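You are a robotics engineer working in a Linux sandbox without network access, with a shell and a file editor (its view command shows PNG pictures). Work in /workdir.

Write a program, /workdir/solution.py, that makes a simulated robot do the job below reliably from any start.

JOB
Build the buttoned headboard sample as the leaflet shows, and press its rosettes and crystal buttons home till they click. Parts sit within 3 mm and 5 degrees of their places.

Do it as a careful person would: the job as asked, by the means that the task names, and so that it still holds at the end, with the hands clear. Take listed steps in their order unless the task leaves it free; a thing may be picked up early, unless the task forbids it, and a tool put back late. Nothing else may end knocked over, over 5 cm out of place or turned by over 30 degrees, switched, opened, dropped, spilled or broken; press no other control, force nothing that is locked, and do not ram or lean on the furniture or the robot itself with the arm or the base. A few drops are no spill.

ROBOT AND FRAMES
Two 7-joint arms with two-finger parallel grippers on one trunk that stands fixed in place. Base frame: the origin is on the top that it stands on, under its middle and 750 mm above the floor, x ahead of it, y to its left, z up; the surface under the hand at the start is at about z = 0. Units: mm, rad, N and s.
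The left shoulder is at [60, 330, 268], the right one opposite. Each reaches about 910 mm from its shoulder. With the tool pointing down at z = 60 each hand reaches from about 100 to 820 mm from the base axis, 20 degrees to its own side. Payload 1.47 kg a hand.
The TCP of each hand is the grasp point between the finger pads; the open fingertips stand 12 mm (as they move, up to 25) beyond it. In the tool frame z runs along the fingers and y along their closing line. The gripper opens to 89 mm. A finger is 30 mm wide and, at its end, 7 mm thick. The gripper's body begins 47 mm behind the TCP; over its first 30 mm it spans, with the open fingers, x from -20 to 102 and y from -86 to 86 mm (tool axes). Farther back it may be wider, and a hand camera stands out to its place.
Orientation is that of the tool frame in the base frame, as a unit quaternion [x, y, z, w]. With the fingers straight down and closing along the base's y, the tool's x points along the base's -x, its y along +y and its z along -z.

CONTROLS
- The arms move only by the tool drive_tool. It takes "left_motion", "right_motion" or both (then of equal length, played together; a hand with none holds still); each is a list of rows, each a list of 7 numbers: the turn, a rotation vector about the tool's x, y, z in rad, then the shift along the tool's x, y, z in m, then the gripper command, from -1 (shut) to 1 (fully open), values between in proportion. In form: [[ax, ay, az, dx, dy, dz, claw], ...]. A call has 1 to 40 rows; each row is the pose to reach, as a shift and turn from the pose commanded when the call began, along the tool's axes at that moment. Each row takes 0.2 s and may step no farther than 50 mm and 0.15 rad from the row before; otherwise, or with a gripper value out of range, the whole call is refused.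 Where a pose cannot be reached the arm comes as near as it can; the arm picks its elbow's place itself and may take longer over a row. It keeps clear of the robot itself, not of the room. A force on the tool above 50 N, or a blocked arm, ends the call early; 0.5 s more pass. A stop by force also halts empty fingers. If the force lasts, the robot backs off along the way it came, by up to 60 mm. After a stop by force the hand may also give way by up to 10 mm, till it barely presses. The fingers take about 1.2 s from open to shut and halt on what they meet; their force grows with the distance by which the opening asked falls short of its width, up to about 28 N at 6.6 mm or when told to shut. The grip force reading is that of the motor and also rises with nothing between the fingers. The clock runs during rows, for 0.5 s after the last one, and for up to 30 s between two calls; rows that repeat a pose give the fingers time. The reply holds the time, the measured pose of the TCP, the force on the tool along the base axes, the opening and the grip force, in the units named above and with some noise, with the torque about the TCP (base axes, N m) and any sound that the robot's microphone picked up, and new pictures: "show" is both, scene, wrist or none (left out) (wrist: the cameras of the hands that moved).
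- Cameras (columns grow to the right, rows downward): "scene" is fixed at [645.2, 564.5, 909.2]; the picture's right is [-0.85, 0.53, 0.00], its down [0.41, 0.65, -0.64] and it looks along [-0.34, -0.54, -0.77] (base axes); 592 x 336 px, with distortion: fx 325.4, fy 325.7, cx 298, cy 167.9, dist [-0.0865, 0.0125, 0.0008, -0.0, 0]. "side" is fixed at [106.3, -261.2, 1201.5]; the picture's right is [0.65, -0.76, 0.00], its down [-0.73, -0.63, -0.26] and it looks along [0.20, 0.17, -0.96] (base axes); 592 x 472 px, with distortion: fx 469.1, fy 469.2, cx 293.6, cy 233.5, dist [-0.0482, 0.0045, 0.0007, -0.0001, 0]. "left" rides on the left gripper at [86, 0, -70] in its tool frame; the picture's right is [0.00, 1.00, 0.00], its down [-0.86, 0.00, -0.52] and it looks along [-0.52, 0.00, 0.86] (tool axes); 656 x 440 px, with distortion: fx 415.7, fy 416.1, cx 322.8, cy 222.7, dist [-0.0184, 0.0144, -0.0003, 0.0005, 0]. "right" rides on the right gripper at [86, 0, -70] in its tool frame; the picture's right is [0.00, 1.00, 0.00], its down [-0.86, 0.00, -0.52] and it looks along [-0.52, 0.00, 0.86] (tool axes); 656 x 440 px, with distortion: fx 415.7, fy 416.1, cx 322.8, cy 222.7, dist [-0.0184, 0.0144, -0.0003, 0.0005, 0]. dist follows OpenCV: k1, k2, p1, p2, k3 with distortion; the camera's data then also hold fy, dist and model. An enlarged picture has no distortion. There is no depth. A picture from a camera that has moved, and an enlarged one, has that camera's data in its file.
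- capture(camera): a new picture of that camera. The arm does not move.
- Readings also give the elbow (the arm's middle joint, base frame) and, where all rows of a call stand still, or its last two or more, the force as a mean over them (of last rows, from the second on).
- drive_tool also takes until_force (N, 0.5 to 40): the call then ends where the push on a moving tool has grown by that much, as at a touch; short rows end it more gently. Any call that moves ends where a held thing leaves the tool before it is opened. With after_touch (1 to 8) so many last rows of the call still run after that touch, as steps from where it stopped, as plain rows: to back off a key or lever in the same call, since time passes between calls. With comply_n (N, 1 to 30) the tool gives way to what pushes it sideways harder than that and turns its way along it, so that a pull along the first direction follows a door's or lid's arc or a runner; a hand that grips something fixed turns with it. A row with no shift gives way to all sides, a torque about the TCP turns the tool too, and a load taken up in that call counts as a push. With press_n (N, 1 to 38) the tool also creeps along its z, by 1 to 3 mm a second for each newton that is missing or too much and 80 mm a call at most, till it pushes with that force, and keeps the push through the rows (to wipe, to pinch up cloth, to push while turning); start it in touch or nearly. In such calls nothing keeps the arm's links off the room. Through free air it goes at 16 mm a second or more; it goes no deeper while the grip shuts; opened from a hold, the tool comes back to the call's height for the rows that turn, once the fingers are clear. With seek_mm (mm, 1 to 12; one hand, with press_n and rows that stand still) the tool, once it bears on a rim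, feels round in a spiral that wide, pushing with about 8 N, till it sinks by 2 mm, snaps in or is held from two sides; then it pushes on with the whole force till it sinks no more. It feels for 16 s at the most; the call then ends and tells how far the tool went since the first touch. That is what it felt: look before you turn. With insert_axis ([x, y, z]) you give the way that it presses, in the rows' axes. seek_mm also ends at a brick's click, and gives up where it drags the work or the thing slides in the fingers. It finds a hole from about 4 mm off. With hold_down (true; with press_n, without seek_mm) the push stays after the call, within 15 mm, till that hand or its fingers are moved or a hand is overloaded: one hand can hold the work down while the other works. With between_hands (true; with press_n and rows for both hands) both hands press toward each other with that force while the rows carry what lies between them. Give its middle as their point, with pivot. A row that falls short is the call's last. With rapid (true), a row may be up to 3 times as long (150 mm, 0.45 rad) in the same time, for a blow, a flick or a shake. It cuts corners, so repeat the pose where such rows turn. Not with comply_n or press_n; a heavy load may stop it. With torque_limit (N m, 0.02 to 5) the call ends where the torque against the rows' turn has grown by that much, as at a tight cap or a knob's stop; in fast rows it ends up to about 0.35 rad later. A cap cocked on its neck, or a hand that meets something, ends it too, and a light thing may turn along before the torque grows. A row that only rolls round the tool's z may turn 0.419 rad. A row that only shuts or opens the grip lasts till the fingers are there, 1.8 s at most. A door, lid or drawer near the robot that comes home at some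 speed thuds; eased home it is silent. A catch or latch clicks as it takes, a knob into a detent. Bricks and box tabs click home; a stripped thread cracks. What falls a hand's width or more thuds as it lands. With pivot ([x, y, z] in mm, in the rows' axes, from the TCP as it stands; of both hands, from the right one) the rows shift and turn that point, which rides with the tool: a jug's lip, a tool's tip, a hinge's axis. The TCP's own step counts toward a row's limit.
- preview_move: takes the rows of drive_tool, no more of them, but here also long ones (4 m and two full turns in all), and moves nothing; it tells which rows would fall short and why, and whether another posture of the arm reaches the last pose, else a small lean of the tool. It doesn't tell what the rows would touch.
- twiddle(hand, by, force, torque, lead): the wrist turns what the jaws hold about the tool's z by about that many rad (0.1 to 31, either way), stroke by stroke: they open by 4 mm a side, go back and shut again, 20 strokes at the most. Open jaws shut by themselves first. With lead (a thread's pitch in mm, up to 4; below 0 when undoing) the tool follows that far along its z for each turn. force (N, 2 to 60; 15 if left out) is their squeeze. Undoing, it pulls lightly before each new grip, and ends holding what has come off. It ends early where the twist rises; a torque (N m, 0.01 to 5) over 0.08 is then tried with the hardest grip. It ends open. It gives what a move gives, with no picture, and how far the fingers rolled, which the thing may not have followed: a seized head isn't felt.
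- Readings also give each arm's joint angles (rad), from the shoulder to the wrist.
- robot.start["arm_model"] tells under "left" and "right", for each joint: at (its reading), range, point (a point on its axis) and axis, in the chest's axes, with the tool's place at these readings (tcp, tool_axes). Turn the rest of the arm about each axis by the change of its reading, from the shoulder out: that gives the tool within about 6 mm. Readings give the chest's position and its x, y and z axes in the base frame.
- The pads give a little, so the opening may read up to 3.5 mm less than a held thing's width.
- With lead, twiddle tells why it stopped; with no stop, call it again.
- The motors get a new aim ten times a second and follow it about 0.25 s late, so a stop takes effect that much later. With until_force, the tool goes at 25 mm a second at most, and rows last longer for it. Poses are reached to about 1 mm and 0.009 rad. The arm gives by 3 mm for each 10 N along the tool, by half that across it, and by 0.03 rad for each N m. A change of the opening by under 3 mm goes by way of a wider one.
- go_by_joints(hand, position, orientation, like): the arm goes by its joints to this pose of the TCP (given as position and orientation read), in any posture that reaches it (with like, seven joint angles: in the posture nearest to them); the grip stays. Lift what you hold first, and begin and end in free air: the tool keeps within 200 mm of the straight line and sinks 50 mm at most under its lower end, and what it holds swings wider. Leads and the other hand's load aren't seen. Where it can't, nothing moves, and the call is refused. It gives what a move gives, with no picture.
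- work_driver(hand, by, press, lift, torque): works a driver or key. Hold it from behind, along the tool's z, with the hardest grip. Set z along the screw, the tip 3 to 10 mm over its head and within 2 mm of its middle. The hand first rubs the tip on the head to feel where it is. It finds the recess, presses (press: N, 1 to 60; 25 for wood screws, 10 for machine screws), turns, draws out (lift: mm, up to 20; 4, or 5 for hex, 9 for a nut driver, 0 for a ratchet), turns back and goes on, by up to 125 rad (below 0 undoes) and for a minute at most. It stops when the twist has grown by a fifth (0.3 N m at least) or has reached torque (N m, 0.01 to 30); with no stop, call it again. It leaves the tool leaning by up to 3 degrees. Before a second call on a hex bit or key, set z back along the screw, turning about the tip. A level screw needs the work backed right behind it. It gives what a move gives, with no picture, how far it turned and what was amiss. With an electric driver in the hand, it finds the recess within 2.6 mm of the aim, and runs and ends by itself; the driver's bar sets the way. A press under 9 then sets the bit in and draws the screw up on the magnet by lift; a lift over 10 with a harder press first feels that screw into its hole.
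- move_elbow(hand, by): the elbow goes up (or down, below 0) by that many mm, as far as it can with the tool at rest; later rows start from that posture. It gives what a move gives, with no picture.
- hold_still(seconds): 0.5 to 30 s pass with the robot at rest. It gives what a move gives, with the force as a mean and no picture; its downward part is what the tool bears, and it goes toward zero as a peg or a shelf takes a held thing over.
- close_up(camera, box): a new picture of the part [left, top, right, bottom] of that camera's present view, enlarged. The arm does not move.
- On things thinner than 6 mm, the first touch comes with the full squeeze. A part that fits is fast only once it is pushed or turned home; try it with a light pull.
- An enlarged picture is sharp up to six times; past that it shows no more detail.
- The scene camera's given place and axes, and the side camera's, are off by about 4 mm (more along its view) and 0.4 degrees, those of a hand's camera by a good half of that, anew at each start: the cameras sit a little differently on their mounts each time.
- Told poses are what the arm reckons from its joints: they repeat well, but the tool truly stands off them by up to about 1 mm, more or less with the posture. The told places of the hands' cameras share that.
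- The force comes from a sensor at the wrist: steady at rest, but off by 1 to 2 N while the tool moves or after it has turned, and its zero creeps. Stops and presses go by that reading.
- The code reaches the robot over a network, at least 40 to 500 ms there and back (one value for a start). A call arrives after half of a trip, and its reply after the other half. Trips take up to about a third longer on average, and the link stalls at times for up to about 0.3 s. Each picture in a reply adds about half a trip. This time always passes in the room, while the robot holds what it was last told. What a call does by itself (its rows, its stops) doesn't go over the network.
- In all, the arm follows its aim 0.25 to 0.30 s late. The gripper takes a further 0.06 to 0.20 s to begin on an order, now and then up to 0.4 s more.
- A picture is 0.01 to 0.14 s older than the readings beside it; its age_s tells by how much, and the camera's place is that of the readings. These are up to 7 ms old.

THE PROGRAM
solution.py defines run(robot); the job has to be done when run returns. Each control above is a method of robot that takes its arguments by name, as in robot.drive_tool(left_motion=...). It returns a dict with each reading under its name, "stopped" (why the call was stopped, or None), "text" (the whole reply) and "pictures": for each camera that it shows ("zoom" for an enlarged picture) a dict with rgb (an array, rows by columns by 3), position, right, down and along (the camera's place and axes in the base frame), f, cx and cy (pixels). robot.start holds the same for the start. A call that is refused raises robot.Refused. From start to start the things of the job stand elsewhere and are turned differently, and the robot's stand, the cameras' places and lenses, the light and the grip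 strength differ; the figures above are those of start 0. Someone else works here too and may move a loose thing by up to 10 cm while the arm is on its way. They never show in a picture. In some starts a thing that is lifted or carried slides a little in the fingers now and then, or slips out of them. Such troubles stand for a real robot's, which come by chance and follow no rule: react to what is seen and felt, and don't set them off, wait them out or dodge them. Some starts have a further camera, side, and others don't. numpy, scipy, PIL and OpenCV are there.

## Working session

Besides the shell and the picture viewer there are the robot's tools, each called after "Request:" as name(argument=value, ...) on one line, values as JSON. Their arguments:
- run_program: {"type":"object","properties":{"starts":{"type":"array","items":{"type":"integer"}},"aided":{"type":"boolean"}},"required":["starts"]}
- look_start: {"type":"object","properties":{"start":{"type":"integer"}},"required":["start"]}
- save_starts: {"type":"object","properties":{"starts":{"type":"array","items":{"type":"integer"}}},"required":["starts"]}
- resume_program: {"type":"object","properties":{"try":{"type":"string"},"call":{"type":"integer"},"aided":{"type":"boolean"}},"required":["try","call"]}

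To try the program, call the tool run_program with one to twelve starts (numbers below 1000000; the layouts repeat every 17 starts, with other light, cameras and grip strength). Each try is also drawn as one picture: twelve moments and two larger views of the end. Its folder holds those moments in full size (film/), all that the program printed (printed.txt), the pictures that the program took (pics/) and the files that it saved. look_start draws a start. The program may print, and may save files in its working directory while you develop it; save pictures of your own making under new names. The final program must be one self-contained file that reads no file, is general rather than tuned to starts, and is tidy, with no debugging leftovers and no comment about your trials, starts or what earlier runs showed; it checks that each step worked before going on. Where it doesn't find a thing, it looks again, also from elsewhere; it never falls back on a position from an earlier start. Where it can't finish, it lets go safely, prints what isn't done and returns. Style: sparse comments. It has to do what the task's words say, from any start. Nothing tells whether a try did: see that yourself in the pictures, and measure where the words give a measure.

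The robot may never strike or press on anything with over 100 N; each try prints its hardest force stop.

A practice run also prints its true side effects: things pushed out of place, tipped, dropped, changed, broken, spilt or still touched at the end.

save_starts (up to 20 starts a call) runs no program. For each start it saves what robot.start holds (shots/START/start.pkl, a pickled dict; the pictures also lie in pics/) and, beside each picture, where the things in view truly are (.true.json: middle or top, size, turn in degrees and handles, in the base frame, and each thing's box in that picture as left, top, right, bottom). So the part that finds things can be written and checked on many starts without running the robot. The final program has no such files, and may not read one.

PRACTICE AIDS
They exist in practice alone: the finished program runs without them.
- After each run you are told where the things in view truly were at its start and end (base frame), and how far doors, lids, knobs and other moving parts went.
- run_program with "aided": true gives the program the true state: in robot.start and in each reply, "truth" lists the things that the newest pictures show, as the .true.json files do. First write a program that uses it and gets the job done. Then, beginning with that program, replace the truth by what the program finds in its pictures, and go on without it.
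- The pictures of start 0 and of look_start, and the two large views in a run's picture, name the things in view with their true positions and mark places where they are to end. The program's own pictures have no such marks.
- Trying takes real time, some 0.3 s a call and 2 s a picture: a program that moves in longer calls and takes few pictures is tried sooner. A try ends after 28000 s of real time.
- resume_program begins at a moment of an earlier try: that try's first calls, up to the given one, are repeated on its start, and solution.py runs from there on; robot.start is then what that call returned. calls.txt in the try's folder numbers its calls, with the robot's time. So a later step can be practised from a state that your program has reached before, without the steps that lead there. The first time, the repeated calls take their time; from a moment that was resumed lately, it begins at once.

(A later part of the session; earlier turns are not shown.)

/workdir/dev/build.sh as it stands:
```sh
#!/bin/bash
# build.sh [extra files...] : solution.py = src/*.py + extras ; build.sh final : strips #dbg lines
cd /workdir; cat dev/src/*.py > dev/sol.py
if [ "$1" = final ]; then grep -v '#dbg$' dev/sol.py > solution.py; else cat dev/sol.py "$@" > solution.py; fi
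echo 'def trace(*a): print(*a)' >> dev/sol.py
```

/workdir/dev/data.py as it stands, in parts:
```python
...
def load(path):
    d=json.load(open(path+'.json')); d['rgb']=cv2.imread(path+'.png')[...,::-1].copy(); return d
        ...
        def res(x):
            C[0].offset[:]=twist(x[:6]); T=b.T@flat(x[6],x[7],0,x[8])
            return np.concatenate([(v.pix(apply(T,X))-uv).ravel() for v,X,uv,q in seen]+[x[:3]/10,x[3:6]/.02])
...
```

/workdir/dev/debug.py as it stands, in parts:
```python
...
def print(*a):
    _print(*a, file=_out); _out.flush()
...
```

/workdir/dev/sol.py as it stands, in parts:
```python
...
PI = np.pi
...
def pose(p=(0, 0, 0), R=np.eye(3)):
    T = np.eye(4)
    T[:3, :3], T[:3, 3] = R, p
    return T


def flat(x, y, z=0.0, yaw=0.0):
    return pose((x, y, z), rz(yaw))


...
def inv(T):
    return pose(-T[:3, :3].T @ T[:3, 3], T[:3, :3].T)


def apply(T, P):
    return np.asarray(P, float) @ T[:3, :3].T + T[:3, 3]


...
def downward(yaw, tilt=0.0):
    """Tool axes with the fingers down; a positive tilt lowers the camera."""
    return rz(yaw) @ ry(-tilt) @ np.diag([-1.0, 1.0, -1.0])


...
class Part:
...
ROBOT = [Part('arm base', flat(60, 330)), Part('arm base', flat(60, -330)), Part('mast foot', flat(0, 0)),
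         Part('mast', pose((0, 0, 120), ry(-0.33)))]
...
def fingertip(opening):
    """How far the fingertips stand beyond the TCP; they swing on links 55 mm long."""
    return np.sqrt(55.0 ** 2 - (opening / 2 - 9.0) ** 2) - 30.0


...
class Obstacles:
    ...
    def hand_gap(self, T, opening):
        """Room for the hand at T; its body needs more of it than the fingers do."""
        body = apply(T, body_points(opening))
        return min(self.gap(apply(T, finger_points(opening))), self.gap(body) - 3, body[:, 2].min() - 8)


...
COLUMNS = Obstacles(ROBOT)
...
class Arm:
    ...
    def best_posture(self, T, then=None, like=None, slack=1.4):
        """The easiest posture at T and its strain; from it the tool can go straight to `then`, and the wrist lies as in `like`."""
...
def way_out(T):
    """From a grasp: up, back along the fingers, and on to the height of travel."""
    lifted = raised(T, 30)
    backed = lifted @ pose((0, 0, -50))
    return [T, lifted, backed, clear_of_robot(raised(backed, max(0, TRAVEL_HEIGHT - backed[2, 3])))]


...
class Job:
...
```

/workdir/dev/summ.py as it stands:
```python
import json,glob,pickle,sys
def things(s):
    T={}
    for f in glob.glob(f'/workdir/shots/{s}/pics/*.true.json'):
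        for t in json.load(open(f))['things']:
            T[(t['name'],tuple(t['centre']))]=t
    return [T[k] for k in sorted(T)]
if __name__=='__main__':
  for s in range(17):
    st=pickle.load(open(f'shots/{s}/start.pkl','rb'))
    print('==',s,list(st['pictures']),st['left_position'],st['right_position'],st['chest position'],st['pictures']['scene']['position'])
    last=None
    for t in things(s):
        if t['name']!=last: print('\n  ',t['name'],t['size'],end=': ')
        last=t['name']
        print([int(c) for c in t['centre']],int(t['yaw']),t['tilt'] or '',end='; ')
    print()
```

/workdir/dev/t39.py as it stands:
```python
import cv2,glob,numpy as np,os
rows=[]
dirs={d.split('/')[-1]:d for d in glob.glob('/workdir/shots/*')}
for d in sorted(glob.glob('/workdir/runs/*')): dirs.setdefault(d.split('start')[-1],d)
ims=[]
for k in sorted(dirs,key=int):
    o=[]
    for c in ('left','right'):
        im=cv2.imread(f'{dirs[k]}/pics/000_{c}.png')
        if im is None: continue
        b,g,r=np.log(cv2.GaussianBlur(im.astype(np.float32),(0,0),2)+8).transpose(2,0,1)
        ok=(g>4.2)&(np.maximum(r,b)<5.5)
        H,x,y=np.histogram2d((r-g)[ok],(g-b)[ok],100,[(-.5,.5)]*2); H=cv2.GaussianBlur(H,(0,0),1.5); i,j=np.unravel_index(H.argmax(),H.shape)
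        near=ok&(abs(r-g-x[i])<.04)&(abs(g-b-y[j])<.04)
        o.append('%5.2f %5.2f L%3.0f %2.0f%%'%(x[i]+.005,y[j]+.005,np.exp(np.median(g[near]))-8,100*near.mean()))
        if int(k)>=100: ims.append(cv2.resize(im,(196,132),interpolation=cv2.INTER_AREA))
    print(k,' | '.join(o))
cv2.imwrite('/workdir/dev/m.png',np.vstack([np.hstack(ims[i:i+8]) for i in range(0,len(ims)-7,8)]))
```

View /workdir/dev/m.png

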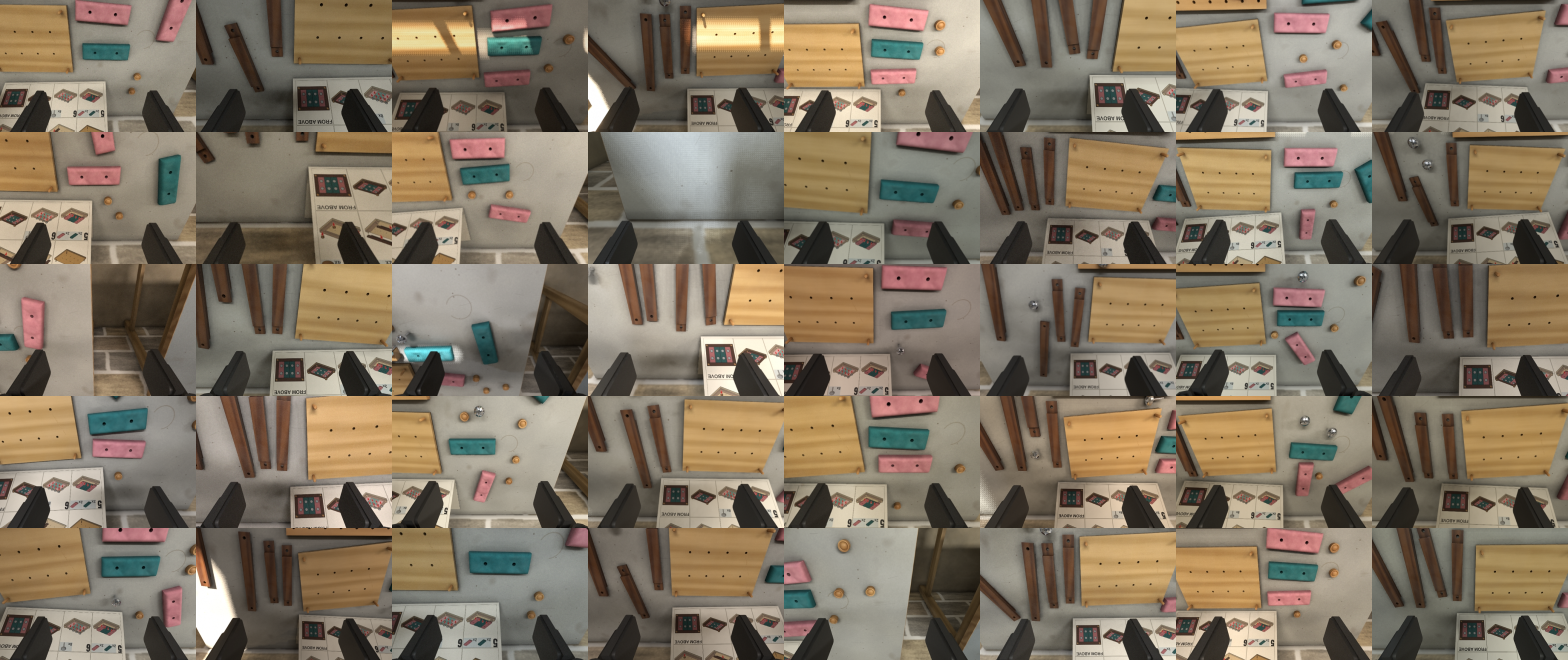

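```bash
cd /workdir; grep -n -E "FORCED|study|set down|\[13[45]\.. +27|found" runs/026_start37/trace.txt | cut -c1-170 | head -40; grep -n -E "pick .* button|sweep" runs/026_start37/trace.txt | cut -c1-150 | head -24; cat dev/src/g_arm.py
```

```text
38:[144] FORCED DROP rail [291.  144.9 159.6] f 1.00
46:[178] study rail [290.  145.1  45. ] 0.79 -> [292.5 145.3  46.9] lean 0.13 low 35.9 score 0.86 True 4
103:[284] FORCED DROP rosette [492.8 466.7 161.3] f 0.18
113:[304] study rosette [466.3 471.4   9. ] 1.00 -> [466.4 471.3   9.1] lean 0.00 low 0.1 score 0.77 True 4
151:[403] FORCED DROP rosette [273.4  18.  159.9] f 1.00
161:[425] study rosette [ 217.7 -100.4    9. ] 0.94 -> [213.9 -98.3   8.9] lean 3.14 low -0.1 score 0.82 True 4
168:[439] set down rosette [ 469.5 -162.6   52.7] lean 1.56 slant 1.15
175:[464] study rosette [ 472.5 -162.6    9. ] 0.97 -> [ 472.5 -160.3   13.4] lean 1.47 low -1.4 score 0.62 True 4
182:[478] set down rosette [ 395.4 -139.3   46.3] lean 0.45 slant 0.64
189:[503] study rosette [ 401.4 -136.3    9. ] 1.00 -> [ 399.3 -135.2    9.2] lean 0.01 low 0.2 score 0.75 True 4
229:[600] FORCED DROP teal pad [403.  421.5 160.2] f 0.00
237:[624] study teal pad [401.6 423.1  12.5] 0.97 -> [402.4 421.   12.2] lean 0.01 low -0.7 score 0.85 True 4
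323:[806] FORCED DROP button [202.4 -47.7 160.5] f 0.33
333:[828] study button [ 160.1 -106.2   10.2] 0.80 -> [ 157.9 -106.7   15.1] lean 1.23 low -0.9 score 0.63 True 4
352:[845] set down button [ 396.3 -163.7   44.7] lean 1.24 slant 0.05
359:[868] study button [ 401.3 -164.7   10.2] 0.78 -> [ 397.7 -162.7   14.8] lean 1.23 low -1.2 score 0.64 True 4
383:[921] study button [ 268.8 -105.9   10.2] 0.43 -> [ 260.9 -101.3   10.7] lean 2.57 low -0.9 score 0.59 True 4
392:[935] set down button [ 470.5 -160.3   46.9] lean 1.40 slant 1.00
399:[960] study button [ 472.5 -164.3   10.2] 0.75 -> [ 472.1 -163.1   15.1] lean 1.23 low -0.9 score 0.69 True 4
418:[1002] FORCED DROP button [352.2 172.8 160.3] f 1.00
427:[1024] study button [354.  165.1  52.2] 0.94 -> [352.2 166.2  56.4] lean 0.20 low 16.4 score 0.78 True 4
448:[1058] locate button [134.9 270.2  40.1] moved [-1.4 -5.  -0.1] score 0.16 alike 1.00 True
464:[1086] pick left button [134.9 270.2  40.1] cost 5.8 tilt 0.30 lean 0.00 30.0 46.0 [ 2.  -0.5 -0.8  2.7  2.8 -1.2 -2.7]
466:[1089] locate button [134.4 270.7  40.1] moved [-0.5  0.5  0. ] score 0.19 alike 0.98 True
470:[1090] pick left button [134.4 270.7  40.1] cost 7.4 tilt 0.15 lean 0.00 30.0 46.0 [-0.3 -0.6  0.6  2.7 -2.8 -1.1  2.6]
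476:[1091] pick right button [134.4 270.7  40.1] cost 7.6 tilt 0.15 lean 0.00 30.0 46.0 [ 1.4  0.4 -0.   1.8  0.1  0.9  2.4]
482:[1093] pick right button [134.4 270.7  40.1] cost 8.4 tilt 0.30 lean 0.00 30.0 46.0 [ 1.4  0.4 -0.1  1.7  0.4  1.   1.6]
488:[1094] pick right button [134.4 270.7  40.1] cost 11.8 tilt 0.60 lean 0.00 30.0 46.0 [1.2 0.3 0.  2.  0.8 0.7 1.5]
490:[1097] locate button [135.8 271.3  40.3] moved [1.3 0.6 0.2] score 0.22 alike 0.98 True
494:[1098] pick left button [135.8 271.3  40.3] cost 11.9 tilt 0.30 lean 0.00 30.0 46.0 [-0.8 -0.5  0.8  2.7 -2.7 -1.2  2.8]
500:[1100] pick right button [135.8 271.3  40.3] cost 14.5 tilt 0.30 lean 0.00 30.0 46.0 [1.2 0.6 0.1 1.4 0.3 1.2 1.2]
506:[1102] pick left button [135.8 271.3  40.3] cost 10.3 tilt 0.60 lean 0.00 30.0 46.0 [ 1.1 -0.6 -0.   2.8 -0.1  1.5 -0.2]
526:[1120] locate button [135.1 271.7  40.3] moved [-1.4  0.4 -0. ] score 0.21 alike 0.95 True
530:[1121] pick right button [135.1 271.7  40.3] cost 19.7 tilt 0.60 lean 0.00 30.0 36.0 [1.1 1.  0.3 0.8 0.3 1.7 1. ]
535:[1122] pick left button [135.1 271.7  40.3] cost 4.7 tilt 0.60 lean 0.00 30.0 46.0 [ 0.7 -0.6  0.   2.8 -0.   1.6 -0.1]
537:[1126] locate button [134.8 270.2  40.2] moved [-0.3 -1.4 -0.1] score 0.20 alike 1.00 True
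541:[1127] pick left button [134.8 270.2  40.2] cost 5.8 tilt 0.30 lean 0.00 30.0 46.0 [ 2.  -0.5 -0.8  2.7  2.8 -1.2 -2.7]
545:[1130] locate button [134.6 270.3  40.3] moved [-0.1  0.1  0.1] score 0.19 alike 0.98 True
549:[1131] pick left button [134.6 270.3  40.3] cost 7.0 tilt 0.30 lean 0.00 30.0 46.0 [-0.5 -0.5  0.8  2.7 -2.8 -1.1  2.7]
555:[1132] pick right button [134.6 270.3  40.3] cost 7.4 tilt 0.15 lean 0.00 30.0 46.0 [ 1.4  0.4 -0.   1.8  0.1  0.9  2.4]
276:[704] pick left button [232.  200.1  46.2] cost 1.2 tilt 0.00 lean 0.00 30.0 46.0 [ 0.6 -0.9  0.   2.9  0.   1.1  2.2]
293:[737] pick left button [126.2  63.7  40.2] cost 0.1 tilt 0.00 lean 0.00 30.0 46.0 [ 1.3 -0.6  0.   2.8  0.   1.  -2.1]
305:[766] pick left button [194.4   9.8  40.2] cost 0.1 tilt 0.00 lean 0.00 30.0 46.0 [ 1.1 -0.3  0.1  2.6  0.   0.9  2.7]
317:[795] pick left button [112.  -71.6  40.2] cost 0.1 tilt 0.00 lean 0.00 30.0 46.0 [ 1.6 -0.1 -0.2  2.4 -0.   0.9 -1.7]
334:[828] pick left button [ 157.9 -106.7   15.1] cost 6.2 tilt 0.63 lean 1.23 30 46 [ 1.7  0.3 -0.1  1.9 -0.5  1.4 -0.7]
339:[830] pick left button [ 157.9 -106.7   15.1] cost 7.1 tilt 0.63 lean 1.23 30 46 [ 1.7  0.3 -0.1  1.9 -0.5  1.4  2.4]
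344:[831] pick right button [ 157.9 -106.7   15.1] cost 2.4 tilt 0.03 lean 1.23 30 46 [ 1.2 -0.8  0.   2.9 -0.   1.  -2.5]
360:[869] pick right button [ 397.7 -162.7   14.8] cost 2.7 tilt 1.08 lean 1.23 30 46 [ 1.   0.6 -0.1  1.7 -0.5  1.8  2.6]
372:[898] pick right button [ 191.8 -101.9   40.2] cost 0.2 tilt 0.00 lean 0.00 30.0 46.0 [ 1.  -0.7 -0.   2.8 -0.   1.  -0.8]
384:[922] pick right button [ 260.9 -101.3   10.7] cost 2.2 tilt 0.17 lean 2.57 30 46 [ 1.  -0.5 -0.   2.7 -0.2  1.  -1.2]
400:[961] pick right button [ 472.1 -163.1   15.1] cost 2.4 tilt 0.93 lean 1.23 30 46 [ 0.9  0.2  0.   2.1 -0.9  1.4  2.4]
412:[991] pick right button [149.6 175.   40.2] cost 1.7 tilt 0.00 lean 0.00 30.0 46.0 [ 1.5  0.2 -0.1  2.   0.   1.  -0.2]
428:[1024] pick right button [352.2 166.2  56.4] cost 0.6 tilt 0.20 lean 0.20 30.0 46.0 [1.  0.3 0.1 2.  0.1 0.7 2.6]
440:[1053] pick left button [160.5 394.6  40.2] cost 3.8 tilt 0.15 lean 0.00 30.0 46.0 [-1.7 -0.6  0.7  2.7 -2.8 -1.1  2.6]
446:[1055] pick left button [136.3 275.2  40.2] cost 4.4 tilt 0.60 lean 0.00 30.0 46.0 [ 0.5 -0.6  0.1  2.8  0.   1.6 -0. ]
452:[1059] pick left button [160.5 394.6  40.2] cost 4.8 tilt 0.45 lean 0.00 30.0 46.0 [-0.4 -0.7 -0.   2.8 -0.1  1.5 -0.1]
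464:[1086] pick left button [134.9 270.2  40.1] cost 5.8 tilt 0.30 lean 0.00 30.0 46.0 [ 2.  -0.5 -0.8  2.7  2.8 -1.2 -2.7]
470:[1090] pick left button [134.4 270.7  40.1] cost 7.4 tilt 0.15 lean 0.00 30.0 46.0 [-0.3 -0.6  0.6  2.7 -2.8 -1.1  2.6]
476:[1091] pick right button [134.4 270.7  40.1] cost 7.6 tilt 0.15 lean 0.00 30.0 46.0 [ 1.4  0.4 -0.   1.8  0.1  0.9  2.4]
482:[1093] pick right button [134.4 270.7  40.1] cost 8.4 tilt 0.30 lean 0.00 30.0 46.0 [ 1.4  0.4 -0.1  1.7  0.4  1.   1.6]
488:[1094] pick right button [134.4 270.7  40.1] cost 11.8 tilt 0.60 lean 0.00 30.0 46.0 [1.2 0.3 0.  2.  0.8 0.7 1.5]
494:[1098] pick left button [135.8 271.3  40.3] cost 11.9 tilt 0.30 lean 0.00 30.0 46.0 [-0.8 -0.5  0.8  2.7 -2.7 -1.2  2.8]
500:[1100] pick right button [135.8 271.3  40.3] cost 14.5 tilt 0.30 lean 0.00 30.0 46.0 [1.2 0.6 0.1 1.4 0.3 1.2 1.2]
506:[1102] pick left button [135.8 271.3  40.3] cost 10.3 tilt 0.60 lean 0.00 30.0 46.0 [ 1.1 -0.6 -0.   2.8 -0.1  1.5 -0.2]
# ---------------------------------------------------------------- arms

UPPER_ARM, FOREARM, WRIST = np.array([52.5, 0, 293.0]), np.array([-77.5, 0, 342.5]), np.array([-76.0, 0, 246.8])
FLANGE, EASY_WRIST = np.diag([-1.0, -1.0, 1.0]), np.array([0, 0, 0, 0, 0, PI / 2, 0])


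class Arm:
    """Kinematics of one arm, and the choice among the postures that reach a pose."""

    def __init__(self, model, chest):
        self.shoulder = np.array(model['point'][0]) + np.round(chest)
        self.low, self.high = np.array(model['range']).T
        up = np.sign(model['axis'][0][2])
        self.sign = np.array([up, 1, up, 1, up, 1, up])

    def joints_at(self, q):
        """Elbow, wrist and the tool's axes and place for joint angles q."""
        q = (q * self.sign).T
        upper = rz(q[0]) @ ry(q[1]) @ rz(q[2])
        fore = upper @ ry(q[3])
        hand = fore @ rz(q[4]) @ ry(q[5])
        elbow = self.shoulder + upper @ UPPER_ARM
        wrist = elbow + fore @ FOREARM
        return elbow, wrist, hand @ rz(q[6]) @ FLANGE, wrist + hand @ WRIST

    def postures(self, T):
        q7 = np.radians(np.arange(-171, 172, 3.0))
        hand = T[:3, :3] @ FLANGE @ rz(-q7)
        wrist = T[:3, 3] - self.shoulder - hand @ WRIST
        a, b = np.linalg.norm(UPPER_ARM), np.linalg.norm(FOREARM)
        bend = ((wrist ** 2).sum(1) - a * a - b * b) / (2 * a * b)
        q4 = np.arccos(np.clip(bend, -1, 1)) + np.arctan2(*UPPER_ARM[::2]) - np.arctan2(*FOREARM[::2])
        in_fore = ry(-q4) @ UPPER_ARM + FOREARM
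        in_hand = np.einsum('nji,nj->ni', hand, wrist)
        ok = np.tile((np.abs(bend) < 0.985) & (np.abs(in_hand[:, 1]) < np.abs(in_fore[:, 0])), 2)
        if not ok.any():
            return np.zeros((0, 7))
        q5 = np.arcsin(np.clip(-in_hand[:, 1] / in_fore[:, 0], -1, 1))
        q5 = np.r_[q5, wrap(PI - q5)][ok]
        q4, q7, hand, in_fore, in_hand = (np.concatenate([v, v])[ok] for v in (q4, q7, hand, in_fore, in_hand))
        q6 = wrap(np.arctan2(np.cos(q5) * in_fore[:, 0], in_fore[:, 2]) - np.arctan2(in_hand[:, 0], in_hand[:, 2]))
        upper = hand @ ry(-q6) @ rz(-q5) @ ry(-q4)
        k = np.where(upper[:, 2, 0] < 0, 1.0, -1.0)
        q1, q3 = np.arctan2(k * upper[:, 1, 2], k * upper[:, 0, 2]), np.arctan2(k * upper[:, 2, 1], -k * upper[:, 2, 0])
        q = np.stack([q1, k * np.arccos(np.clip(upper[:, 2, 2], -1, 1)), q3, q4, q5, q6, q7], 1) * self.sign
        return q[((q > self.low + 0.05) & (q < self.high - 0.05)).all(1)]

    def strain(self, q):
        elbow, wrist, _, _ = self.joints_at(q)
        e, w = (elbow - self.shoulder).T, (wrist - self.shoulder).T
        sideways = (e[0] * w[1] - e[1] * w[0]) / np.maximum(np.hypot(w[0], w[1]), 1)
        near_end = np.maximum(0, 0.35 - np.minimum(q - self.low, self.high - q))
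        return ((sideways / 130) ** 2 + 15 * (near_end ** 2).sum(1) + 0.15 * q[:, 2] ** 2 + 0.8 * (np.abs(q[:, 4]) > 1.5)
                + 20 * np.maximum(0, 0.95 - q[:, 3]) ** 2 + 20 * np.maximum(0, 0.3 - np.abs(q[:, 5])) ** 2
                + np.maximum(0, 100 - e[2]) / 20 + 3 * np.maximum(0, -0.8 - q[:, 1]))

    def best_posture(self, T, then=None, like=None, slack=1.4):
        """The easiest posture at T and its strain; from it the tool can go straight to `then`, and the wrist lies as in `like`."""
        first = self.postures(T) if np.linalg.norm(T[:3, 3] - self.shoulder) < 900 else np.zeros((0, 7))
        if like is not None:
            first = first[(np.abs(first[:, 4] - like[4]) < slack) & (first[:, 5] * like[5] > 0)]
        last = self.postures(then) if then is not None and len(first) else first
        if not len(last):
            return None, np.inf
        steps = np.linalg.norm(first[:, None] - last[None], axis=2)
        strain = (self.strain(first) + self.strain(last)[steps.argmin(1)]) / 2 + 8 * np.maximum(0, steps.min(1) - 0.9)
        return first[strain.argmin()], strain.min()
```

Request:
save_starts(starts=[120,121,122,123,124,125,126,127,128,129,130,131,132,133,134,135,136,137,138,139])

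```text
shots/120: start.pkl, pics/000_scene.true.json, pics/000_right.true.json, pics/000_left.true.json, pics/000_side.true.json
shots/121: start.pkl, pics/000_scene.true.json, pics/000_right.true.json, pics/000_left.true.json, pics/000_side.true.json
shots/122: start.pkl, pics/000_scene.true.json, pics/000_right.true.json, pics/000_left.true.json, pics/000_side.true.json
shots/123: start.pkl, pics/000_scene.true.json, pics/000_right.true.json, pics/000_left.true.json, pics/000_side.true.json
shots/124: start.pkl, pics/000_scene.true.json, pics/000_right.true.json, pics/000_left.true.json, pics/000_side.true.json
shots/125: start.pkl, pics/000_scene.true.json, pics/000_right.true.json, pics/000_left.true.json, pics/000_side.true.json
shots/126: start.pkl, pics/000_scene.true.json, pics/000_right.true.json, pics/000_left.true.json, pics/000_side.true.json
shots/127: start.pkl, pics/000_scene.true.json, pics/000_right.true.json, pics/000_left.true.json, pics/000_side.true.json
shots/128: start.pkl, pics/000_scene.true.json, pics/000_right.true.json, pics/000_left.true.json, pics/000_side.true.json
shots/129: start.pkl, pics/000_scene.true.json, pics/000_right.true.json, pics/000_left.true.json, pics/000_side.true.json
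shots/130: start.pkl, pics/000_scene.true.json, pics/000_right.true.json, pics/000_left.true.json, pics/000_side.true.json
shots/131: start.pkl, pics/000_scene.true.json, pics/000_right.true.json, pics/000_left.true.json, pics/000_side.true.json
shots/132: start.pkl, pics/000_scene.true.json, pics/000_right.true.json, pics/000_left.true.json, pics/000_side.true.json
shots/133: start.pkl, pics/000_scene.true.json, pics/000_right.true.json, pics/000_left.true.json, pics/000_side.true.json
shots/134: start.pkl, pics/000_scene.true.json, pics/000_right.true.json, pics/000_left.true.json, pics/000_side.true.json
shots/135: start.pkl, pics/000_scene.true.json, pics/000_right.true.json, pics/000_left.true.json, pics/000_side.true.json
shots/136: start.pkl, pics/000_scene.true.json, pics/000_right.true.json, pics/000_left.true.json, pics/000_side.true.json
shots/137: start.pkl, pics/000_scene.true.json, pics/000_right.true.json, pics/000_left.true.json, pics/000_side.true.json
shots/138: start.pkl, pics/000_scene.true.json, pics/000_right.true.json, pics/000_left.true.json, pics/000_side.true.json
shots/139: start.pkl, pics/000_scene.true.json, pics/000_right.true.json, pics/000_left.true.json, pics/000_side.true.json
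```

```bash
cd /workdir; ls -d runs/*start3 runs/*start20 2>/dev/null; grep -H -E "pick .* button \[ ?1[2-6][0-9]\.. +(2[5-9]|3[0-9])[0-9]" runs/0[01]*/trace.txt runs/02[0-5]*/trace.txt | cut -c1-190 | head -20; sed -n '440,463p' runs/026_start37/trace.txt | cut -c1-260; for d in runs/01[5-9]* runs/02*; do echo $(basename $d) $(grep -E "built|Not seated" $d/trace.txt | cut -c1-30) $(grep -c FORCED $d/trace.txt); done | column -c 200
```

```text
runs/006_start3
runs/009_start3
runs/015_start3
runs/017_start3
runs/020_start3
runs/022_start3
runs/023_start3
runs/024_start3
runs/020_start3/trace.txt:[650] pick left button [160.4 393.4  40.2] cost 3.8 tilt 0.15 lean 0.00 30.0 46.0 [-1.6 -0.6  0.7  2.7 -2.8 -1.1  2.7]
runs/020_start3/trace.txt:[652] pick left button [134.5 272.9  40.2] cost 4.6 tilt 0.30 lean 0.00 30.0 46.0 [ 1.8 -0.5 -0.9  2.7  2.8 -1.1 -2.6]
runs/020_start3/trace.txt:[678] pick left button [160.4 393.4  40.2] cost 4.8 tilt 0.45 lean 0.00 30.0 46.0 [-0.4 -0.7 -0.   2.8 -0.1  1.5 -0.1]
[1053] pick left button [160.5 394.6  40.2] cost 3.8 tilt 0.15 lean 0.00 30.0 46.0 [-1.7 -0.6  0.7  2.7 -2.8 -1.1  2.6]
[1054] refused [ 23.  753.6 330.1] [-1.7 -0.2  0.   1.9  0.   1.4 -0.9] [167.8 401.9 160. ] [-1.7 -0.6  0.7  2.7 -2.8 -1.1  2.6]
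[1054] via [329.2 828.  320. ]
[1055] refused [329.4 828.1 320.4] [-2.5 -0.7  1.2  2.3 -1.3 -0.1  1.3] [167.8 401.9 160. ] [-1.7 -0.6  0.7  2.7 -2.8 -1.1  2.6]
button: no free way
[1055] SETBACK
[1055] pick left button [136.3 275.2  40.2] cost 4.4 tilt 0.60 lean 0.00 30.0 46.0 [ 0.5 -0.6  0.1  2.8  0.   1.6 -0. ]
[1058]    follow [-1.4 -5.  -0.1] turn 0.007 match 0.165 share 0.60 n 343
[1058] locate button [134.9 270.2  40.1] moved [-1.4 -5.  -0.1] score 0.16 alike 1.00 True
[1059] preview left hand would fall short: row 4, 5 (row 4: the arm would meet the robot's body; short by 15.0 mm and 0.0 rad; no clear posture reaches the last pose from here; it does with the tool turned by [0.087, -0.471, -0.209] rad about the base axes)
button: the arm can't get down to the button
[1059] SETBACK
[1059] pick left button [160.5 394.6  40.2] cost 4.8 tilt 0.45 lean 0.00 30.0 46.0 [-0.4 -0.7 -0.   2.8 -0.1  1.5 -0.1]
[1061]    follow [ 0.4 -2.2  0.1] turn 0.006 match 0.192 share 0.62 n 386
[1061] locate button [161.  392.4  40.4] moved [ 0.4 -2.2  0.1] score 0.19 alike 0.93 True
[1064]    follow [ 0.6 -0.  -0.2] turn 0.024 match 0.233 share 0.72 n 413
[1064] locate button [161.6 392.4  40.2] moved [ 0.6 -0.  -0.2] score 0.23 alike 0.97 True
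[1065] at grasp [-0.1 -0.3  0.3]
[1071]    follow [ 0.2 -0.3 -0.3] turn 0.010 match 0.216 share 0.64 n 333
[1071] in hand button (array([0.2, 0.3, 0.2]), array([-0.,  0.,  0.]))
[1071] track [-0.9 -1.3 -0.5] [ 0.9  3.2 -4.4] share 0.65 n 1732
[1077] insert button off [0.8 0.5] height 8.6 release 7.8 False
[1084] HEARD snap
[1084] press height 0.1 True ['snap']bash: column: command not found
grep: runs/015_start0/trace.txt: No such file or directory
grep: runs/015_start0/trace.txt: No such file or directory
```

```bash
cd /workdir; sed -i 's/if int(k)>=100/if int(k)>=120/' dev/t39.py; python dev/t39.py | tail -20; cat > dev/x_prev.py <<'EOF'


def run(robot):
    job = Job(robot); out = []
    for place in ((135, 271), (160, 393)):
        part = Part('button', flat(*place))
        for hand in job.hands[:1 + (place[1] < 300)]:
            for spin, tilt in product(np.arange(12) * PI / 6, np.arange(-3, 4) * 0.3):
                R = downward(spin, tilt); T = pose(part.middle + R @ (0, 0, 5.5 + abs(tilt) * 2 - fingertip(30)), R)
                q, strain = hand.arm.best_posture(way_out(T)[-1], T)
                gap = COLUMNS.hand_gap(T, 46)
                if gap < -3 or strain > 8: continue
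                row = inv(hand.T) @ T
                text = robot.preview_move(**{hand.name + '_motion': [[*Rotation.from_matrix(row[:3, :3]).as_rotvec().tolist(), *(row[:3, 3] / 1000).tolist(), 0.03]]})['text']
                out.append((hand.name, place, spin, tilt, T, q, strain, gap, text))
    pickle.dump(out, open('prev.pkl', 'wb'))
EOF
bash dev/build.sh dev/debug.py dev/x_prev.py
```

```text
120  0.04  0.07 L135 55% |  0.05  0.08 L118 45%
121  0.07  0.14 L161 51% |  0.07  0.17 L135 58%
122  0.01 -0.01 L105 63% | -0.02 -0.02 L116 52%
123  0.08  0.10 L147 52% |  0.07  0.12 L125 46%
124  0.01  0.06 L142 46% |  0.04  0.07 L110 46%
125  0.06  0.12 L136 46% |  0.05  0.10 L121 47%
126 -0.04  0.02 L148 53% |  0.02  0.08 L143 57%
127 -0.03 -0.02 L134 59% |  0.03  0.06 L114 54%
128  0.07  0.12 L 94 48% |  0.08  0.14 L 91 44%
129  0.04  0.08 L159 50% |  0.04  0.08 L107 31%
130  0.06  0.07 L149 46% |  0.07  0.12 L141 50%
131  0.05  0.05 L154 55% |  0.08  0.09 L115 45%
132  0.01  0.07 L163 50% |  0.09  0.11 L131 47%
133 -0.02  0.01 L129 47% |  0.01  0.03 L110 51%
134  0.04  0.07 L103 61% |  0.08  0.09 L108 50%
135  0.02  0.03 L146 57% | -0.01  0.02 L110 48%
136  0.05  0.09 L151 48% |  0.03  0.07 L113 45%
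137  0.01  0.05 L130 53% |  0.04  0.06 L116 42%
138 -0.02  0.06 L172 52% |  0.01  0.06 L141 56%
139  0.02  0.02 L146 61% | -0.01  0.02 L135 51%
```

View /workdir/dev/m.png

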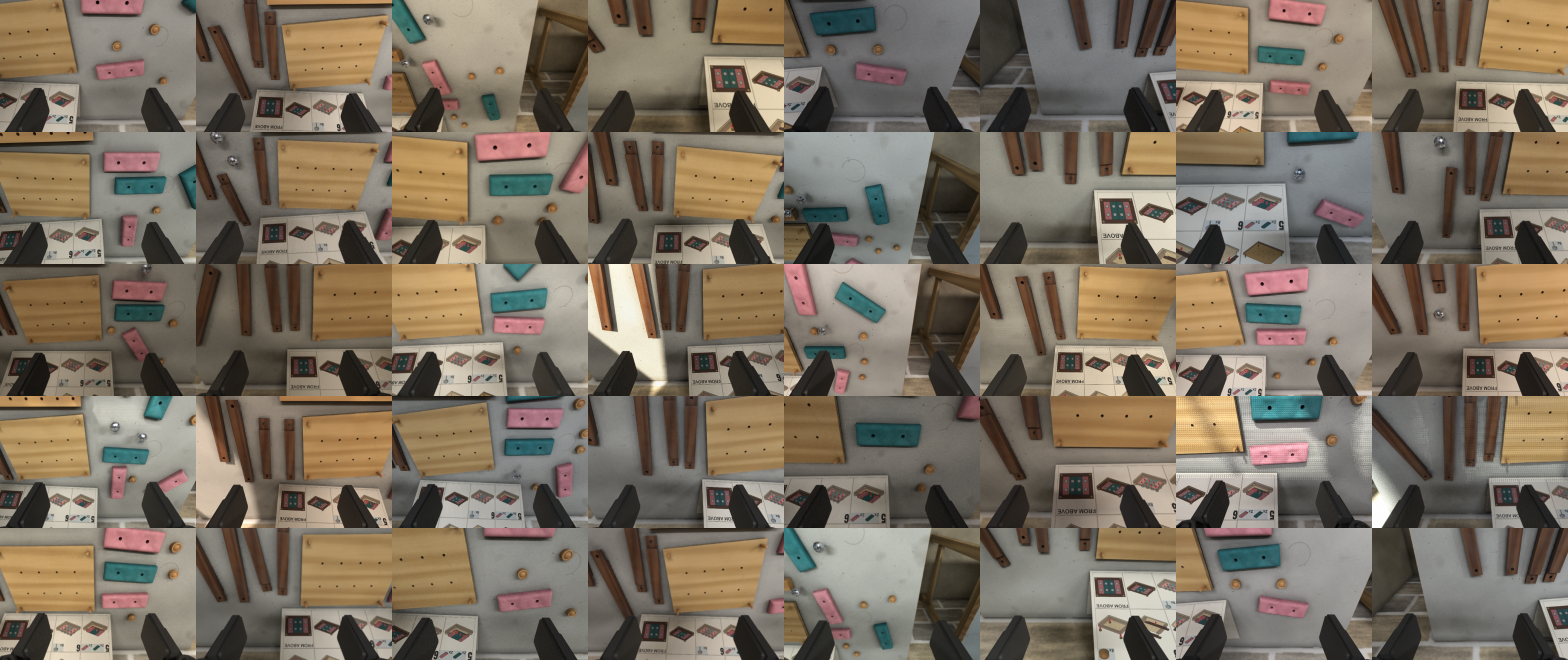

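Request:
run_program(starts=[37], aided=true)

```text
start 37: the program ran to its end; ended at 15 s after 59 calls; force stops 0; side effects: none; picture: runs/029_start37/film.png
truly, at the start (base frame, mm): plywood backboard middle [390.0, 145.0, 24.0], turned -88.0 degrees; short stile middle [399.0, -83.0, 9.0], turned 0.0 degrees; long rail middle [348.0, -336.0, 9.0], turned 13.0 degrees; short stile middle [404.0, -136.0, 9.0], turned 180.0 degrees; long rail middle [341.0, -215.0, 9.0], turned -176.0 degrees; pink velvet pad middle [320.0, 400.0, 13.0], turned 1.0 degrees; teal velvet pad middle [46.0, 472.0, 13.0], turned -177.0 degrees; teal velvet pad middle [403.0, 422.0, 13.0], turned 5.0 degrees; pink velvet pad middle [571.0, 518.0, 13.0], turned 170.0 degrees; corner rosette middle [223.0, 364.0, 9.0], turned 43.0 degrees; corner rosette middle [482.0, 511.0, 9.0], turned 37.0 degrees; corner rosette middle [483.0, 370.0, 9.0], turned 127.0 degrees; corner rosette middle [244.0, 511.0, 9.0], turned -2.0 degrees; crystal stud button middle [160.0, 393.0, 25.0], turned -52.0 degrees; crystal stud button middle [148.0, 176.0, 25.0], turned 40.0 degrees; crystal stud button middle [230.0, 196.0, 31.0], turned 90.0 degrees
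truly, at the end (base frame, mm): plywood backboard middle [390.0, 145.0, 24.0], turned -88.0 degrees; short stile middle [399.0, -83.0, 9.0], turned 0.0 degrees; long rail middle [348.0, -336.0, 9.0], turned 13.0 degrees; short stile middle [404.0, -136.0, 9.0], turned 180.0 degrees; long rail middle [341.0, -215.0, 9.0], turned -176.0 degrees; pink velvet pad middle [320.0, 400.0, 13.0], turned 1.0 degrees; teal velvet pad middle [46.0, 472.0, 13.0], turned -177.0 degrees; teal velvet pad middle [403.0, 422.0, 13.0], turned 5.0 degrees; pink velvet pad middle [571.0, 518.0, 13.0], turned 170.0 degrees; corner rosette middle [223.0, 364.0, 9.0], turned 43.0 degrees; corner rosette middle [482.0, 511.0, 9.0], turned 37.0 degrees; corner rosette middle [483.0, 370.0, 9.0], turned 127.0 degrees; corner rosette middle [244.0, 511.0, 9.0], turned -2.0 degrees; crystal stud button middle [160.0, 393.0, 25.0], turned -52.0 degrees; crystal stud button middle [148.0, 176.0, 25.0], turned 40.0 degrees; crystal stud button middle [230.0, 196.0, 31.0], turned 90.0 degrees
```

```bash
cd /workdir/dev; cat > t40.py <<'EOF'
from data import *
import re
np.set_printoptions(precision=1,suppress=True)
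out=pickle.load(open('/workdir/runs/029_start37/prev.pkl','rb'))
B=Obstacles([ROBOT[0]])
for h,place,spin,tilt,T,q,strain,gap,text in out:
    ax=[np.linalg.norm(apply(T,p)[:2]-(60,330)) for p in ((0,0,-60),(0,0,-150),(0,0,-247),(85,0,-75))]
    print(h,place,'spin %3.0f tilt %4.1f strain %.1f gap %4.1f'%(np.degrees(spin),tilt,strain,gap),np.array(ax).round(),'q4 %.1f'%q[3],re.sub(r'\s+',' ',text)[:210].replace('hand would fall short: row 1 (row 1:','').replace("the arm would meet the robot's body",'BODY'))
EOF
python t40.py
```

```text
left (135, 271) spin   0 tilt -0.9 strain 1.5 gap  1.2 [148. 214. 288. 111.] q4 2.3 left  BODY; short by 24.0 mm and 0.052 rad; no clear posture reaches the last pose from here; it does with the tool turned by [0.227, 0.367, -0
left (135, 271) spin  90 tilt  0.9 strain 0.0 gap -2.8 [141. 204. 276. 199.] q4 2.6 left  BODY; short by 223.0 mm and 0.977 rad; no clear posture reaches the last pose from here; it does with the tool turned by [0.0, 0.332, 0.4
left (135, 271) spin 120 tilt  0.3 strain 1.8 gap  6.6 [117. 143. 171. 201.] q4 2.7 left  BODY; short by 207.0 mm and 1.117 rad; another posture of the arm reaches the last pose)
left (135, 271) spin 120 tilt  0.6 strain 0.3 gap  7.0 [137. 187. 241. 214.] q4 2.8 left  BODY; short by 244.0 mm and 1.344 rad; another posture of the arm reaches the last pose)
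left (135, 271) spin 120 tilt  0.9 strain 0.0 gap -1.0 [153. 223. 298. 217.] q4 2.6 left  BODY; short by 262.0 mm and 1.466 rad; another posture of the arm reaches the last pose)
left (135, 271) spin 150 tilt  0.3 strain 1.9 gap 12.8 [118. 145. 173. 204.] q4 2.7 left  joint 2, 7 at its end (1 is at the shoulder); short by 212.0 mm and 1.431 rad; another posture of the arm reaches the last pose)
left (135, 271) spin 150 tilt  0.6 strain 0.2 gap 13.3 [139. 190. 244. 218.] q4 2.8 left  joint 2, 7 at its end (1 is at the shoulder); short by 223.0 mm and 1.518 rad; another posture of the arm reaches the last pose)
left (135, 271) spin 150 tilt  0.9 strain 0.0 gap -1.0 [156. 226. 302. 220.] q4 2.6 left  BODY; short by 244.0 mm and 1.676 rad; another posture of the arm reaches the last pose)
left (135, 271) spin 180 tilt  0.3 strain 1.9 gap -0.6 [115. 138. 164. 193.] q4 2.7 left  joint 2, 7 at its end (1 is at the shoulder); short by 227.0 mm and 1.85 rad; no clear posture reaches the last pose from here)
left (135, 271) spin 180 tilt  0.6 strain 0.4 gap -0.2 [133. 180. 232. 206.] q4 2.8 left  joint 2, 7 at its end (1 is at the shoulder); short by 233.0 mm and 1.902 rad; no clear posture reaches the last pose from here)
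left (135, 271) spin 180 tilt  0.9 strain 1.3 gap -1.0 [148. 214. 288. 209.] q4 2.6 left  joint 2, 7 at its end (1 is at the shoulder); short by 238.0 mm and 1.937 rad; no clear posture reaches the last pose from here; it does with the tool turned by [0.332,
left (135, 271) spin 270 tilt -0.9 strain 0.9 gap -2.8 [141. 204. 276. 109.] q4 2.6 left  BODY; short by 79.0 mm and 0.349 rad; no clear posture reaches the last pose from here; it does with the tool turned by [0.0, 0.332, 0.41
left (135, 271) spin 300 tilt -0.9 strain 1.7 gap  8.6 [153. 223. 298. 114.] q4 2.3 every row is in reach
left (135, 271) spin 330 tilt -0.9 strain 2.0 gap 14.8 [156. 226. 302. 115.] q4 2.3 every row is in reach
right (135, 271) spin   0 tilt -0.9 strain 0.0 gap  1.2 [148. 214. 288. 111.] q4 1.0 right  joint 7 at its end (1 is at the shoulder); short by 336.0 mm and 0.367 rad; no clear posture reaches the last pose from here; it does with the tool turned by [0.227, 0
right (135, 271) spin  90 tilt  0.9 strain 0.2 gap -2.8 [141. 204. 276. 199.] q4 2.5 right  BODY; short by 18.0 mm and 0.035 rad; no clear posture reaches the last pose from here; it does with the tool turned by [0.0, 0.332, 0.4
right (135, 271) spin 120 tilt  0.3 strain 0.0 gap  6.6 [117. 143. 171. 201.] q4 1.9 right  the arm would meet the other arm; short by 12.0 mm and 0.035 rad; no clear posture reaches the last pose from here; it does with the tool turned by [0.07, 0.244, 0.052
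right (135, 271) spin 120 tilt  0.6 strain 0.0 gap  7.0 [137. 187. 241. 214.] q4 2.1 every row is in reach
right (135, 271) spin 120 tilt  0.9 strain 0.6 gap -1.0 [153. 223. 298. 217.] q4 2.2 every row is in reach
right (135, 271) spin 150 tilt  0.3 strain 0.0 gap 12.8 [118. 145. 173. 204.] q4 1.7 right  the arm would meet the other arm; short by 18.0 mm and 0.052 rad; no clear posture reaches the last pose from here; it does with the tool turned by [0.209, -0.122, -0.
right (135, 271) spin 150 tilt  0.6 strain 0.0 gap 13.3 [139. 190. 244. 218.] q4 1.8 every row is in reach
right (135, 271) spin 150 tilt  0.9 strain 0.0 gap -1.0 [156. 226. 302. 220.] q4 1.8 every row is in reach
right (135, 271) spin 180 tilt  0.3 strain 0.0 gap -0.6 [115. 138. 164. 193.] q4 1.4 right  the arm would meet the other arm; short by 31.0 mm and 0.122 rad; no clear posture reaches the last pose from here)
right (135, 271) spin 180 tilt  0.6 strain 0.0 gap -0.2 [133. 180. 232. 206.] q4 1.3 right  BODY; short by 19.0 mm and 0.07 rad; no clear posture reaches the last pose from here)
right (135, 271) spin 180 tilt  0.9 strain 0.0 gap -1.0 [148. 214. 288. 209.] q4 1.0 right  BODY; short by 16.0 mm and 0.052 rad; no clear posture reaches the last pose from here; it does with the tool turned by [0.332, 0.0, -0.
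right (135, 271) spin 270 tilt -0.9 strain 0.0 gap -2.8 [141. 204. 276. 109.] q4 2.5 right  joint 7 at its end (1 is at the shoulder); short by 556.0 mm and 1.204 rad; no clear posture reaches the last pose from here; it does with the tool turned by [0.0, 0.3
right (135, 271) spin 300 tilt -0.9 strain 0.6 gap  8.6 [153. 223. 298. 114.] q4 2.2 right  joint 7 at its end (1 is at the shoulder); short by 498.0 mm and 0.855 rad; another posture of the arm reaches the last pose)
right (135, 271) spin 330 tilt -0.9 strain 0.0 gap 14.8 [156. 226. 302. 115.] q4 1.8 right  joint 7 at its end (1 is at the shoulder); short by 425.0 mm and 0.559 rad; another posture of the arm reaches the last pose)
left (160, 393) spin   0 tilt -0.9 strain 1.5 gap 25.8 [173. 240. 313. 135.] q4 2.2 every row is in reach
left (160, 393) spin   0 tilt -0.6 strain 0.6 gap  1.8 [157. 205. 257. 104.] q4 2.7 every row is in reach
left (160, 393) spin  30 tilt -0.9 strain 2.1 gap 37.0 [179. 249. 325. 138.] q4 2.2 every row is in reach
left (160, 393) spin  30 tilt -0.6 strain 1.1 gap  7.7 [162. 213. 268. 101.] q4 2.7 every row is in reach
left (160, 393) spin  60 tilt -0.9 strain 1.6 gap 27.7 [174. 242. 316. 136.] q4 2.2 every row is in reach
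left (160, 393) spin  60 tilt -0.6 strain 0.7 gap  1.7 [158. 207. 260. 103.] q4 2.7 every row is in reach
left (160, 393) spin  90 tilt -0.9 strain 1.1 gap 18.9 [159. 218. 288. 130.] q4 2.3 every row is in reach
left (160, 393) spin  90 tilt -0.6 strain 0.5 gap 10.9 [146. 187. 235. 110.] q4 2.8 left  BODY; short by 8.0 mm and 0.035 rad; no clear posture reaches the last pose from here; it does with the tool turned by [-0.192, 0.157, -0
left (160, 393) spin  90 tilt -0.3 strain 1.2 gap  5.4 [132. 151. 173. 100.] q4 2.6 left  BODY; short by 67.0 mm and 0.332 rad; no clear posture reaches the last pose from here)
left (160, 393) spin 120 tilt -0.9 strain 0.6 gap  3.0 [135. 180. 242. 121.] q4 2.8 left  BODY; short by 31.0 mm and 0.192 rad; no clear posture reaches the last pose from here)
left (160, 393) spin 120 tilt  0.9 strain 0.2 gap -2.0 [131. 173. 234. 169.] q4 2.8 left  BODY; short by 201.0 mm and 1.309 rad; no clear posture reaches the last pose from here)
left (160, 393) spin 150 tilt  0.3 strain 1.4 gap  2.1 [131. 148. 170. 194.] q4 2.6 left  joint 2, 7 at its end (1 is at the shoulder); short by 162.0 mm and 1.274 rad; no clear posture reaches the last pose from here)
left (160, 393) spin 150 tilt  0.6 strain 0.4 gap 15.8 [144. 183. 230. 206.] q4 2.8 left  joint 2, 7 at its end (1 is at the shoulder); short by 175.0 mm and 1.396 rad; no clear posture reaches the last pose from here)
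left (160, 393) spin 150 tilt  0.9 strain 0.2 gap -1.0 [156. 214. 282. 208.] q4 2.6 left  joint 2, 7 at its end (1 is at the shoulder); short by 186.0 mm and 1.501 rad; no clear posture reaches the last pose from here; it does with the tool turned by [-0.279
left (160, 393) spin 180 tilt  0.3 strain 2.0 gap 23.9 [138. 163. 189. 218.] q4 2.6 left  joint 2, 7 at its end (1 is at the shoulder); short by 181.0 mm and 1.71 rad; another posture of the arm reaches the last pose)
left (160, 393) spin 180 tilt  0.6 strain 0.1 gap 24.3 [157. 205. 257. 231.] q4 2.7 left  joint 2, 7 at its end (1 is at the shoulder); short by 189.0 mm and 1.798 rad; another posture of the arm reaches the last pose)
left (160, 393) spin 180 tilt  0.9 strain 0.0 gap -1.0 [173. 240. 313. 234.] q4 2.5 left  joint 2, 7 at its end (1 is at the shoulder); short by 194.0 mm and 1.85 rad; another posture of the arm reaches the last pose)
left (160, 393) spin 210 tilt  0.3 strain 2.0 gap 37.0 [141. 168. 197. 227.] q4 2.6 every row is in reach
left (160, 393) spin 210 tilt  0.6 strain 0.1 gap 37.0 [162. 213. 268. 241.] q4 2.7 every row is in reach
left (160, 393) spin 210 tilt  0.9 strain 0.0 gap -1.0 [179. 249. 325. 243.] q4 2.5 every row is in reach
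left (160, 393) spin 240 tilt  0.3 strain 2.0 gap 25.7 [139. 164. 191. 220.] q4 2.6 every row is in reach
left (160, 393) spin 240 tilt  0.6 strain 0.1 gap 26.2 [158. 207. 260. 234.] q4 2.7 every row is in reach
left (160, 393) spin 240 tilt  0.9 strain 0.0 gap -1.0 [174. 242. 316. 236.] q4 2.5 every row is in reach
left (160, 393) spin 270 tilt  0.3 strain 1.6 gap  5.4 [132. 151. 173. 199.] q4 2.7 left  BODY; short by 19.0 mm and 0.087 rad; no clear posture reaches the last pose from here)
left (160, 393) spin 270 tilt  0.6 strain 0.3 gap 18.0 [146. 187. 235. 211.] q4 2.8 left  BODY; short by 14.0 mm and 0.07 rad; no clear posture reaches the last pose from here; it does with the tool turned by [0.0, 0.209, -0.14
left (160, 393) spin 270 tilt  0.9 strain 1.1 gap -1.0 [159. 218. 288. 213.] q4 2.6 left  BODY; short by 6.0 mm and 0.035 rad; no clear posture reaches the last pose from here; it does with the tool turned by [0.0, 0.157, -0.20
left (160, 393) spin 300 tilt -0.9 strain 0.6 gap -2.0 [131. 173. 234. 119.] q4 2.8 left  BODY; short by 34.0 mm and 0.14 rad; no clear posture reaches the last pose from here)
left (160, 393) spin 300 tilt  0.9 strain 0.2 gap -1.0 [135. 180. 242. 175.] q4 2.8 left  BODY; short by 34.0 mm and 0.14 rad; no clear posture reaches the last pose from here)
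left (160, 393) spin 330 tilt -0.9 strain 0.9 gap 18.5 [156. 214. 282. 128.] q4 2.6 left  BODY; short by 15.0 mm and 0.052 rad; no clear posture reaches the last pose from here; it does with the tool turned by [-0.279, 0.157, 0
left (160, 393) spin 330 tilt -0.6 strain 0.5 gap 13.7 [144. 183. 230. 111.] q4 2.8 left  BODY; short by 24.0 mm and 0.052 rad; no clear posture reaches the last pose from here)
left (160, 393) spin 330 tilt -0.3 strain 1.2 gap  2.1 [131. 148. 170. 105.] q4 2.7 left  BODY; short by 21.0 mm and 0.035 rad; no clear posture reaches the last pose from here)
```

```bash
cd /workdir/dev; cat > t41.py <<'EOF'
from data import *
out=pickle.load(open('/workdir/runs/029_start37/prev.pkl','rb'))
D=[(T,('every row' in t or 'another posture' in t),h,spin,tilt) for h,place,spin,tilt,T,q,strain,gap,t in out if 'other arm' not in t]
ok=np.array([d[1] for d in D]); res=[]
for x,y,z in product(range(-30,61,10),range(0,121,10),range(-130,11,10)):
    f=np.array([min(np.linalg.norm(apply(d[0],(x,s*y,z))[:2]-(60,330)) for s in (-1,1)) for d in D])
    e,th=min((((f>t)!=ok).sum(),t) for t in f+.01); res.append((e,-(f[ok].min()-f[~ok].max()),x,y,z,th))
res.sort(); print(len(D),ok.sum())
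for r in res[:12]: print(np.round(r,1))
_,_,x,y,z,th=res[0]
for d in D:
    f=min(np.linalg.norm(apply(d[0],(x,s*y,z))[:2]-(60,330)) for s in (-1,1))
    if (f>th)!=d[1]: print('wrong',d[1:],f)
EOF
python t41.py
```

```text
56 30
[ 1.  -0.   0.  50.   0.  89.1]
[ 1. -0.  0. 50. 10. 84.]
[  1.    0.    0.   50.  -10.   96.9]
[ 1.   0.   0.  40.  10.  90.3]
[ 1.   1.2  0.  60.  10.  80.8]
[ 1.   2.2  0.  60.   0.  88.6]
[  1.    3.    0.   60.  -10.   96.5]
[ 1.   6.5  0.  70.  10.  81.5]
[  1.    6.9 -10.   70.   10.   87.7]
[ 1.   7.   0.  70.   0.  89.3]
[  1.    7.5   0.   70.  -10.   97.1]
[  1.    7.8   0.   70.  -20.  104.9]
wrong (False, 'left', np.float64(4.71238898038469), np.float64(0.8999999999999999)) 91.48086414027023
```

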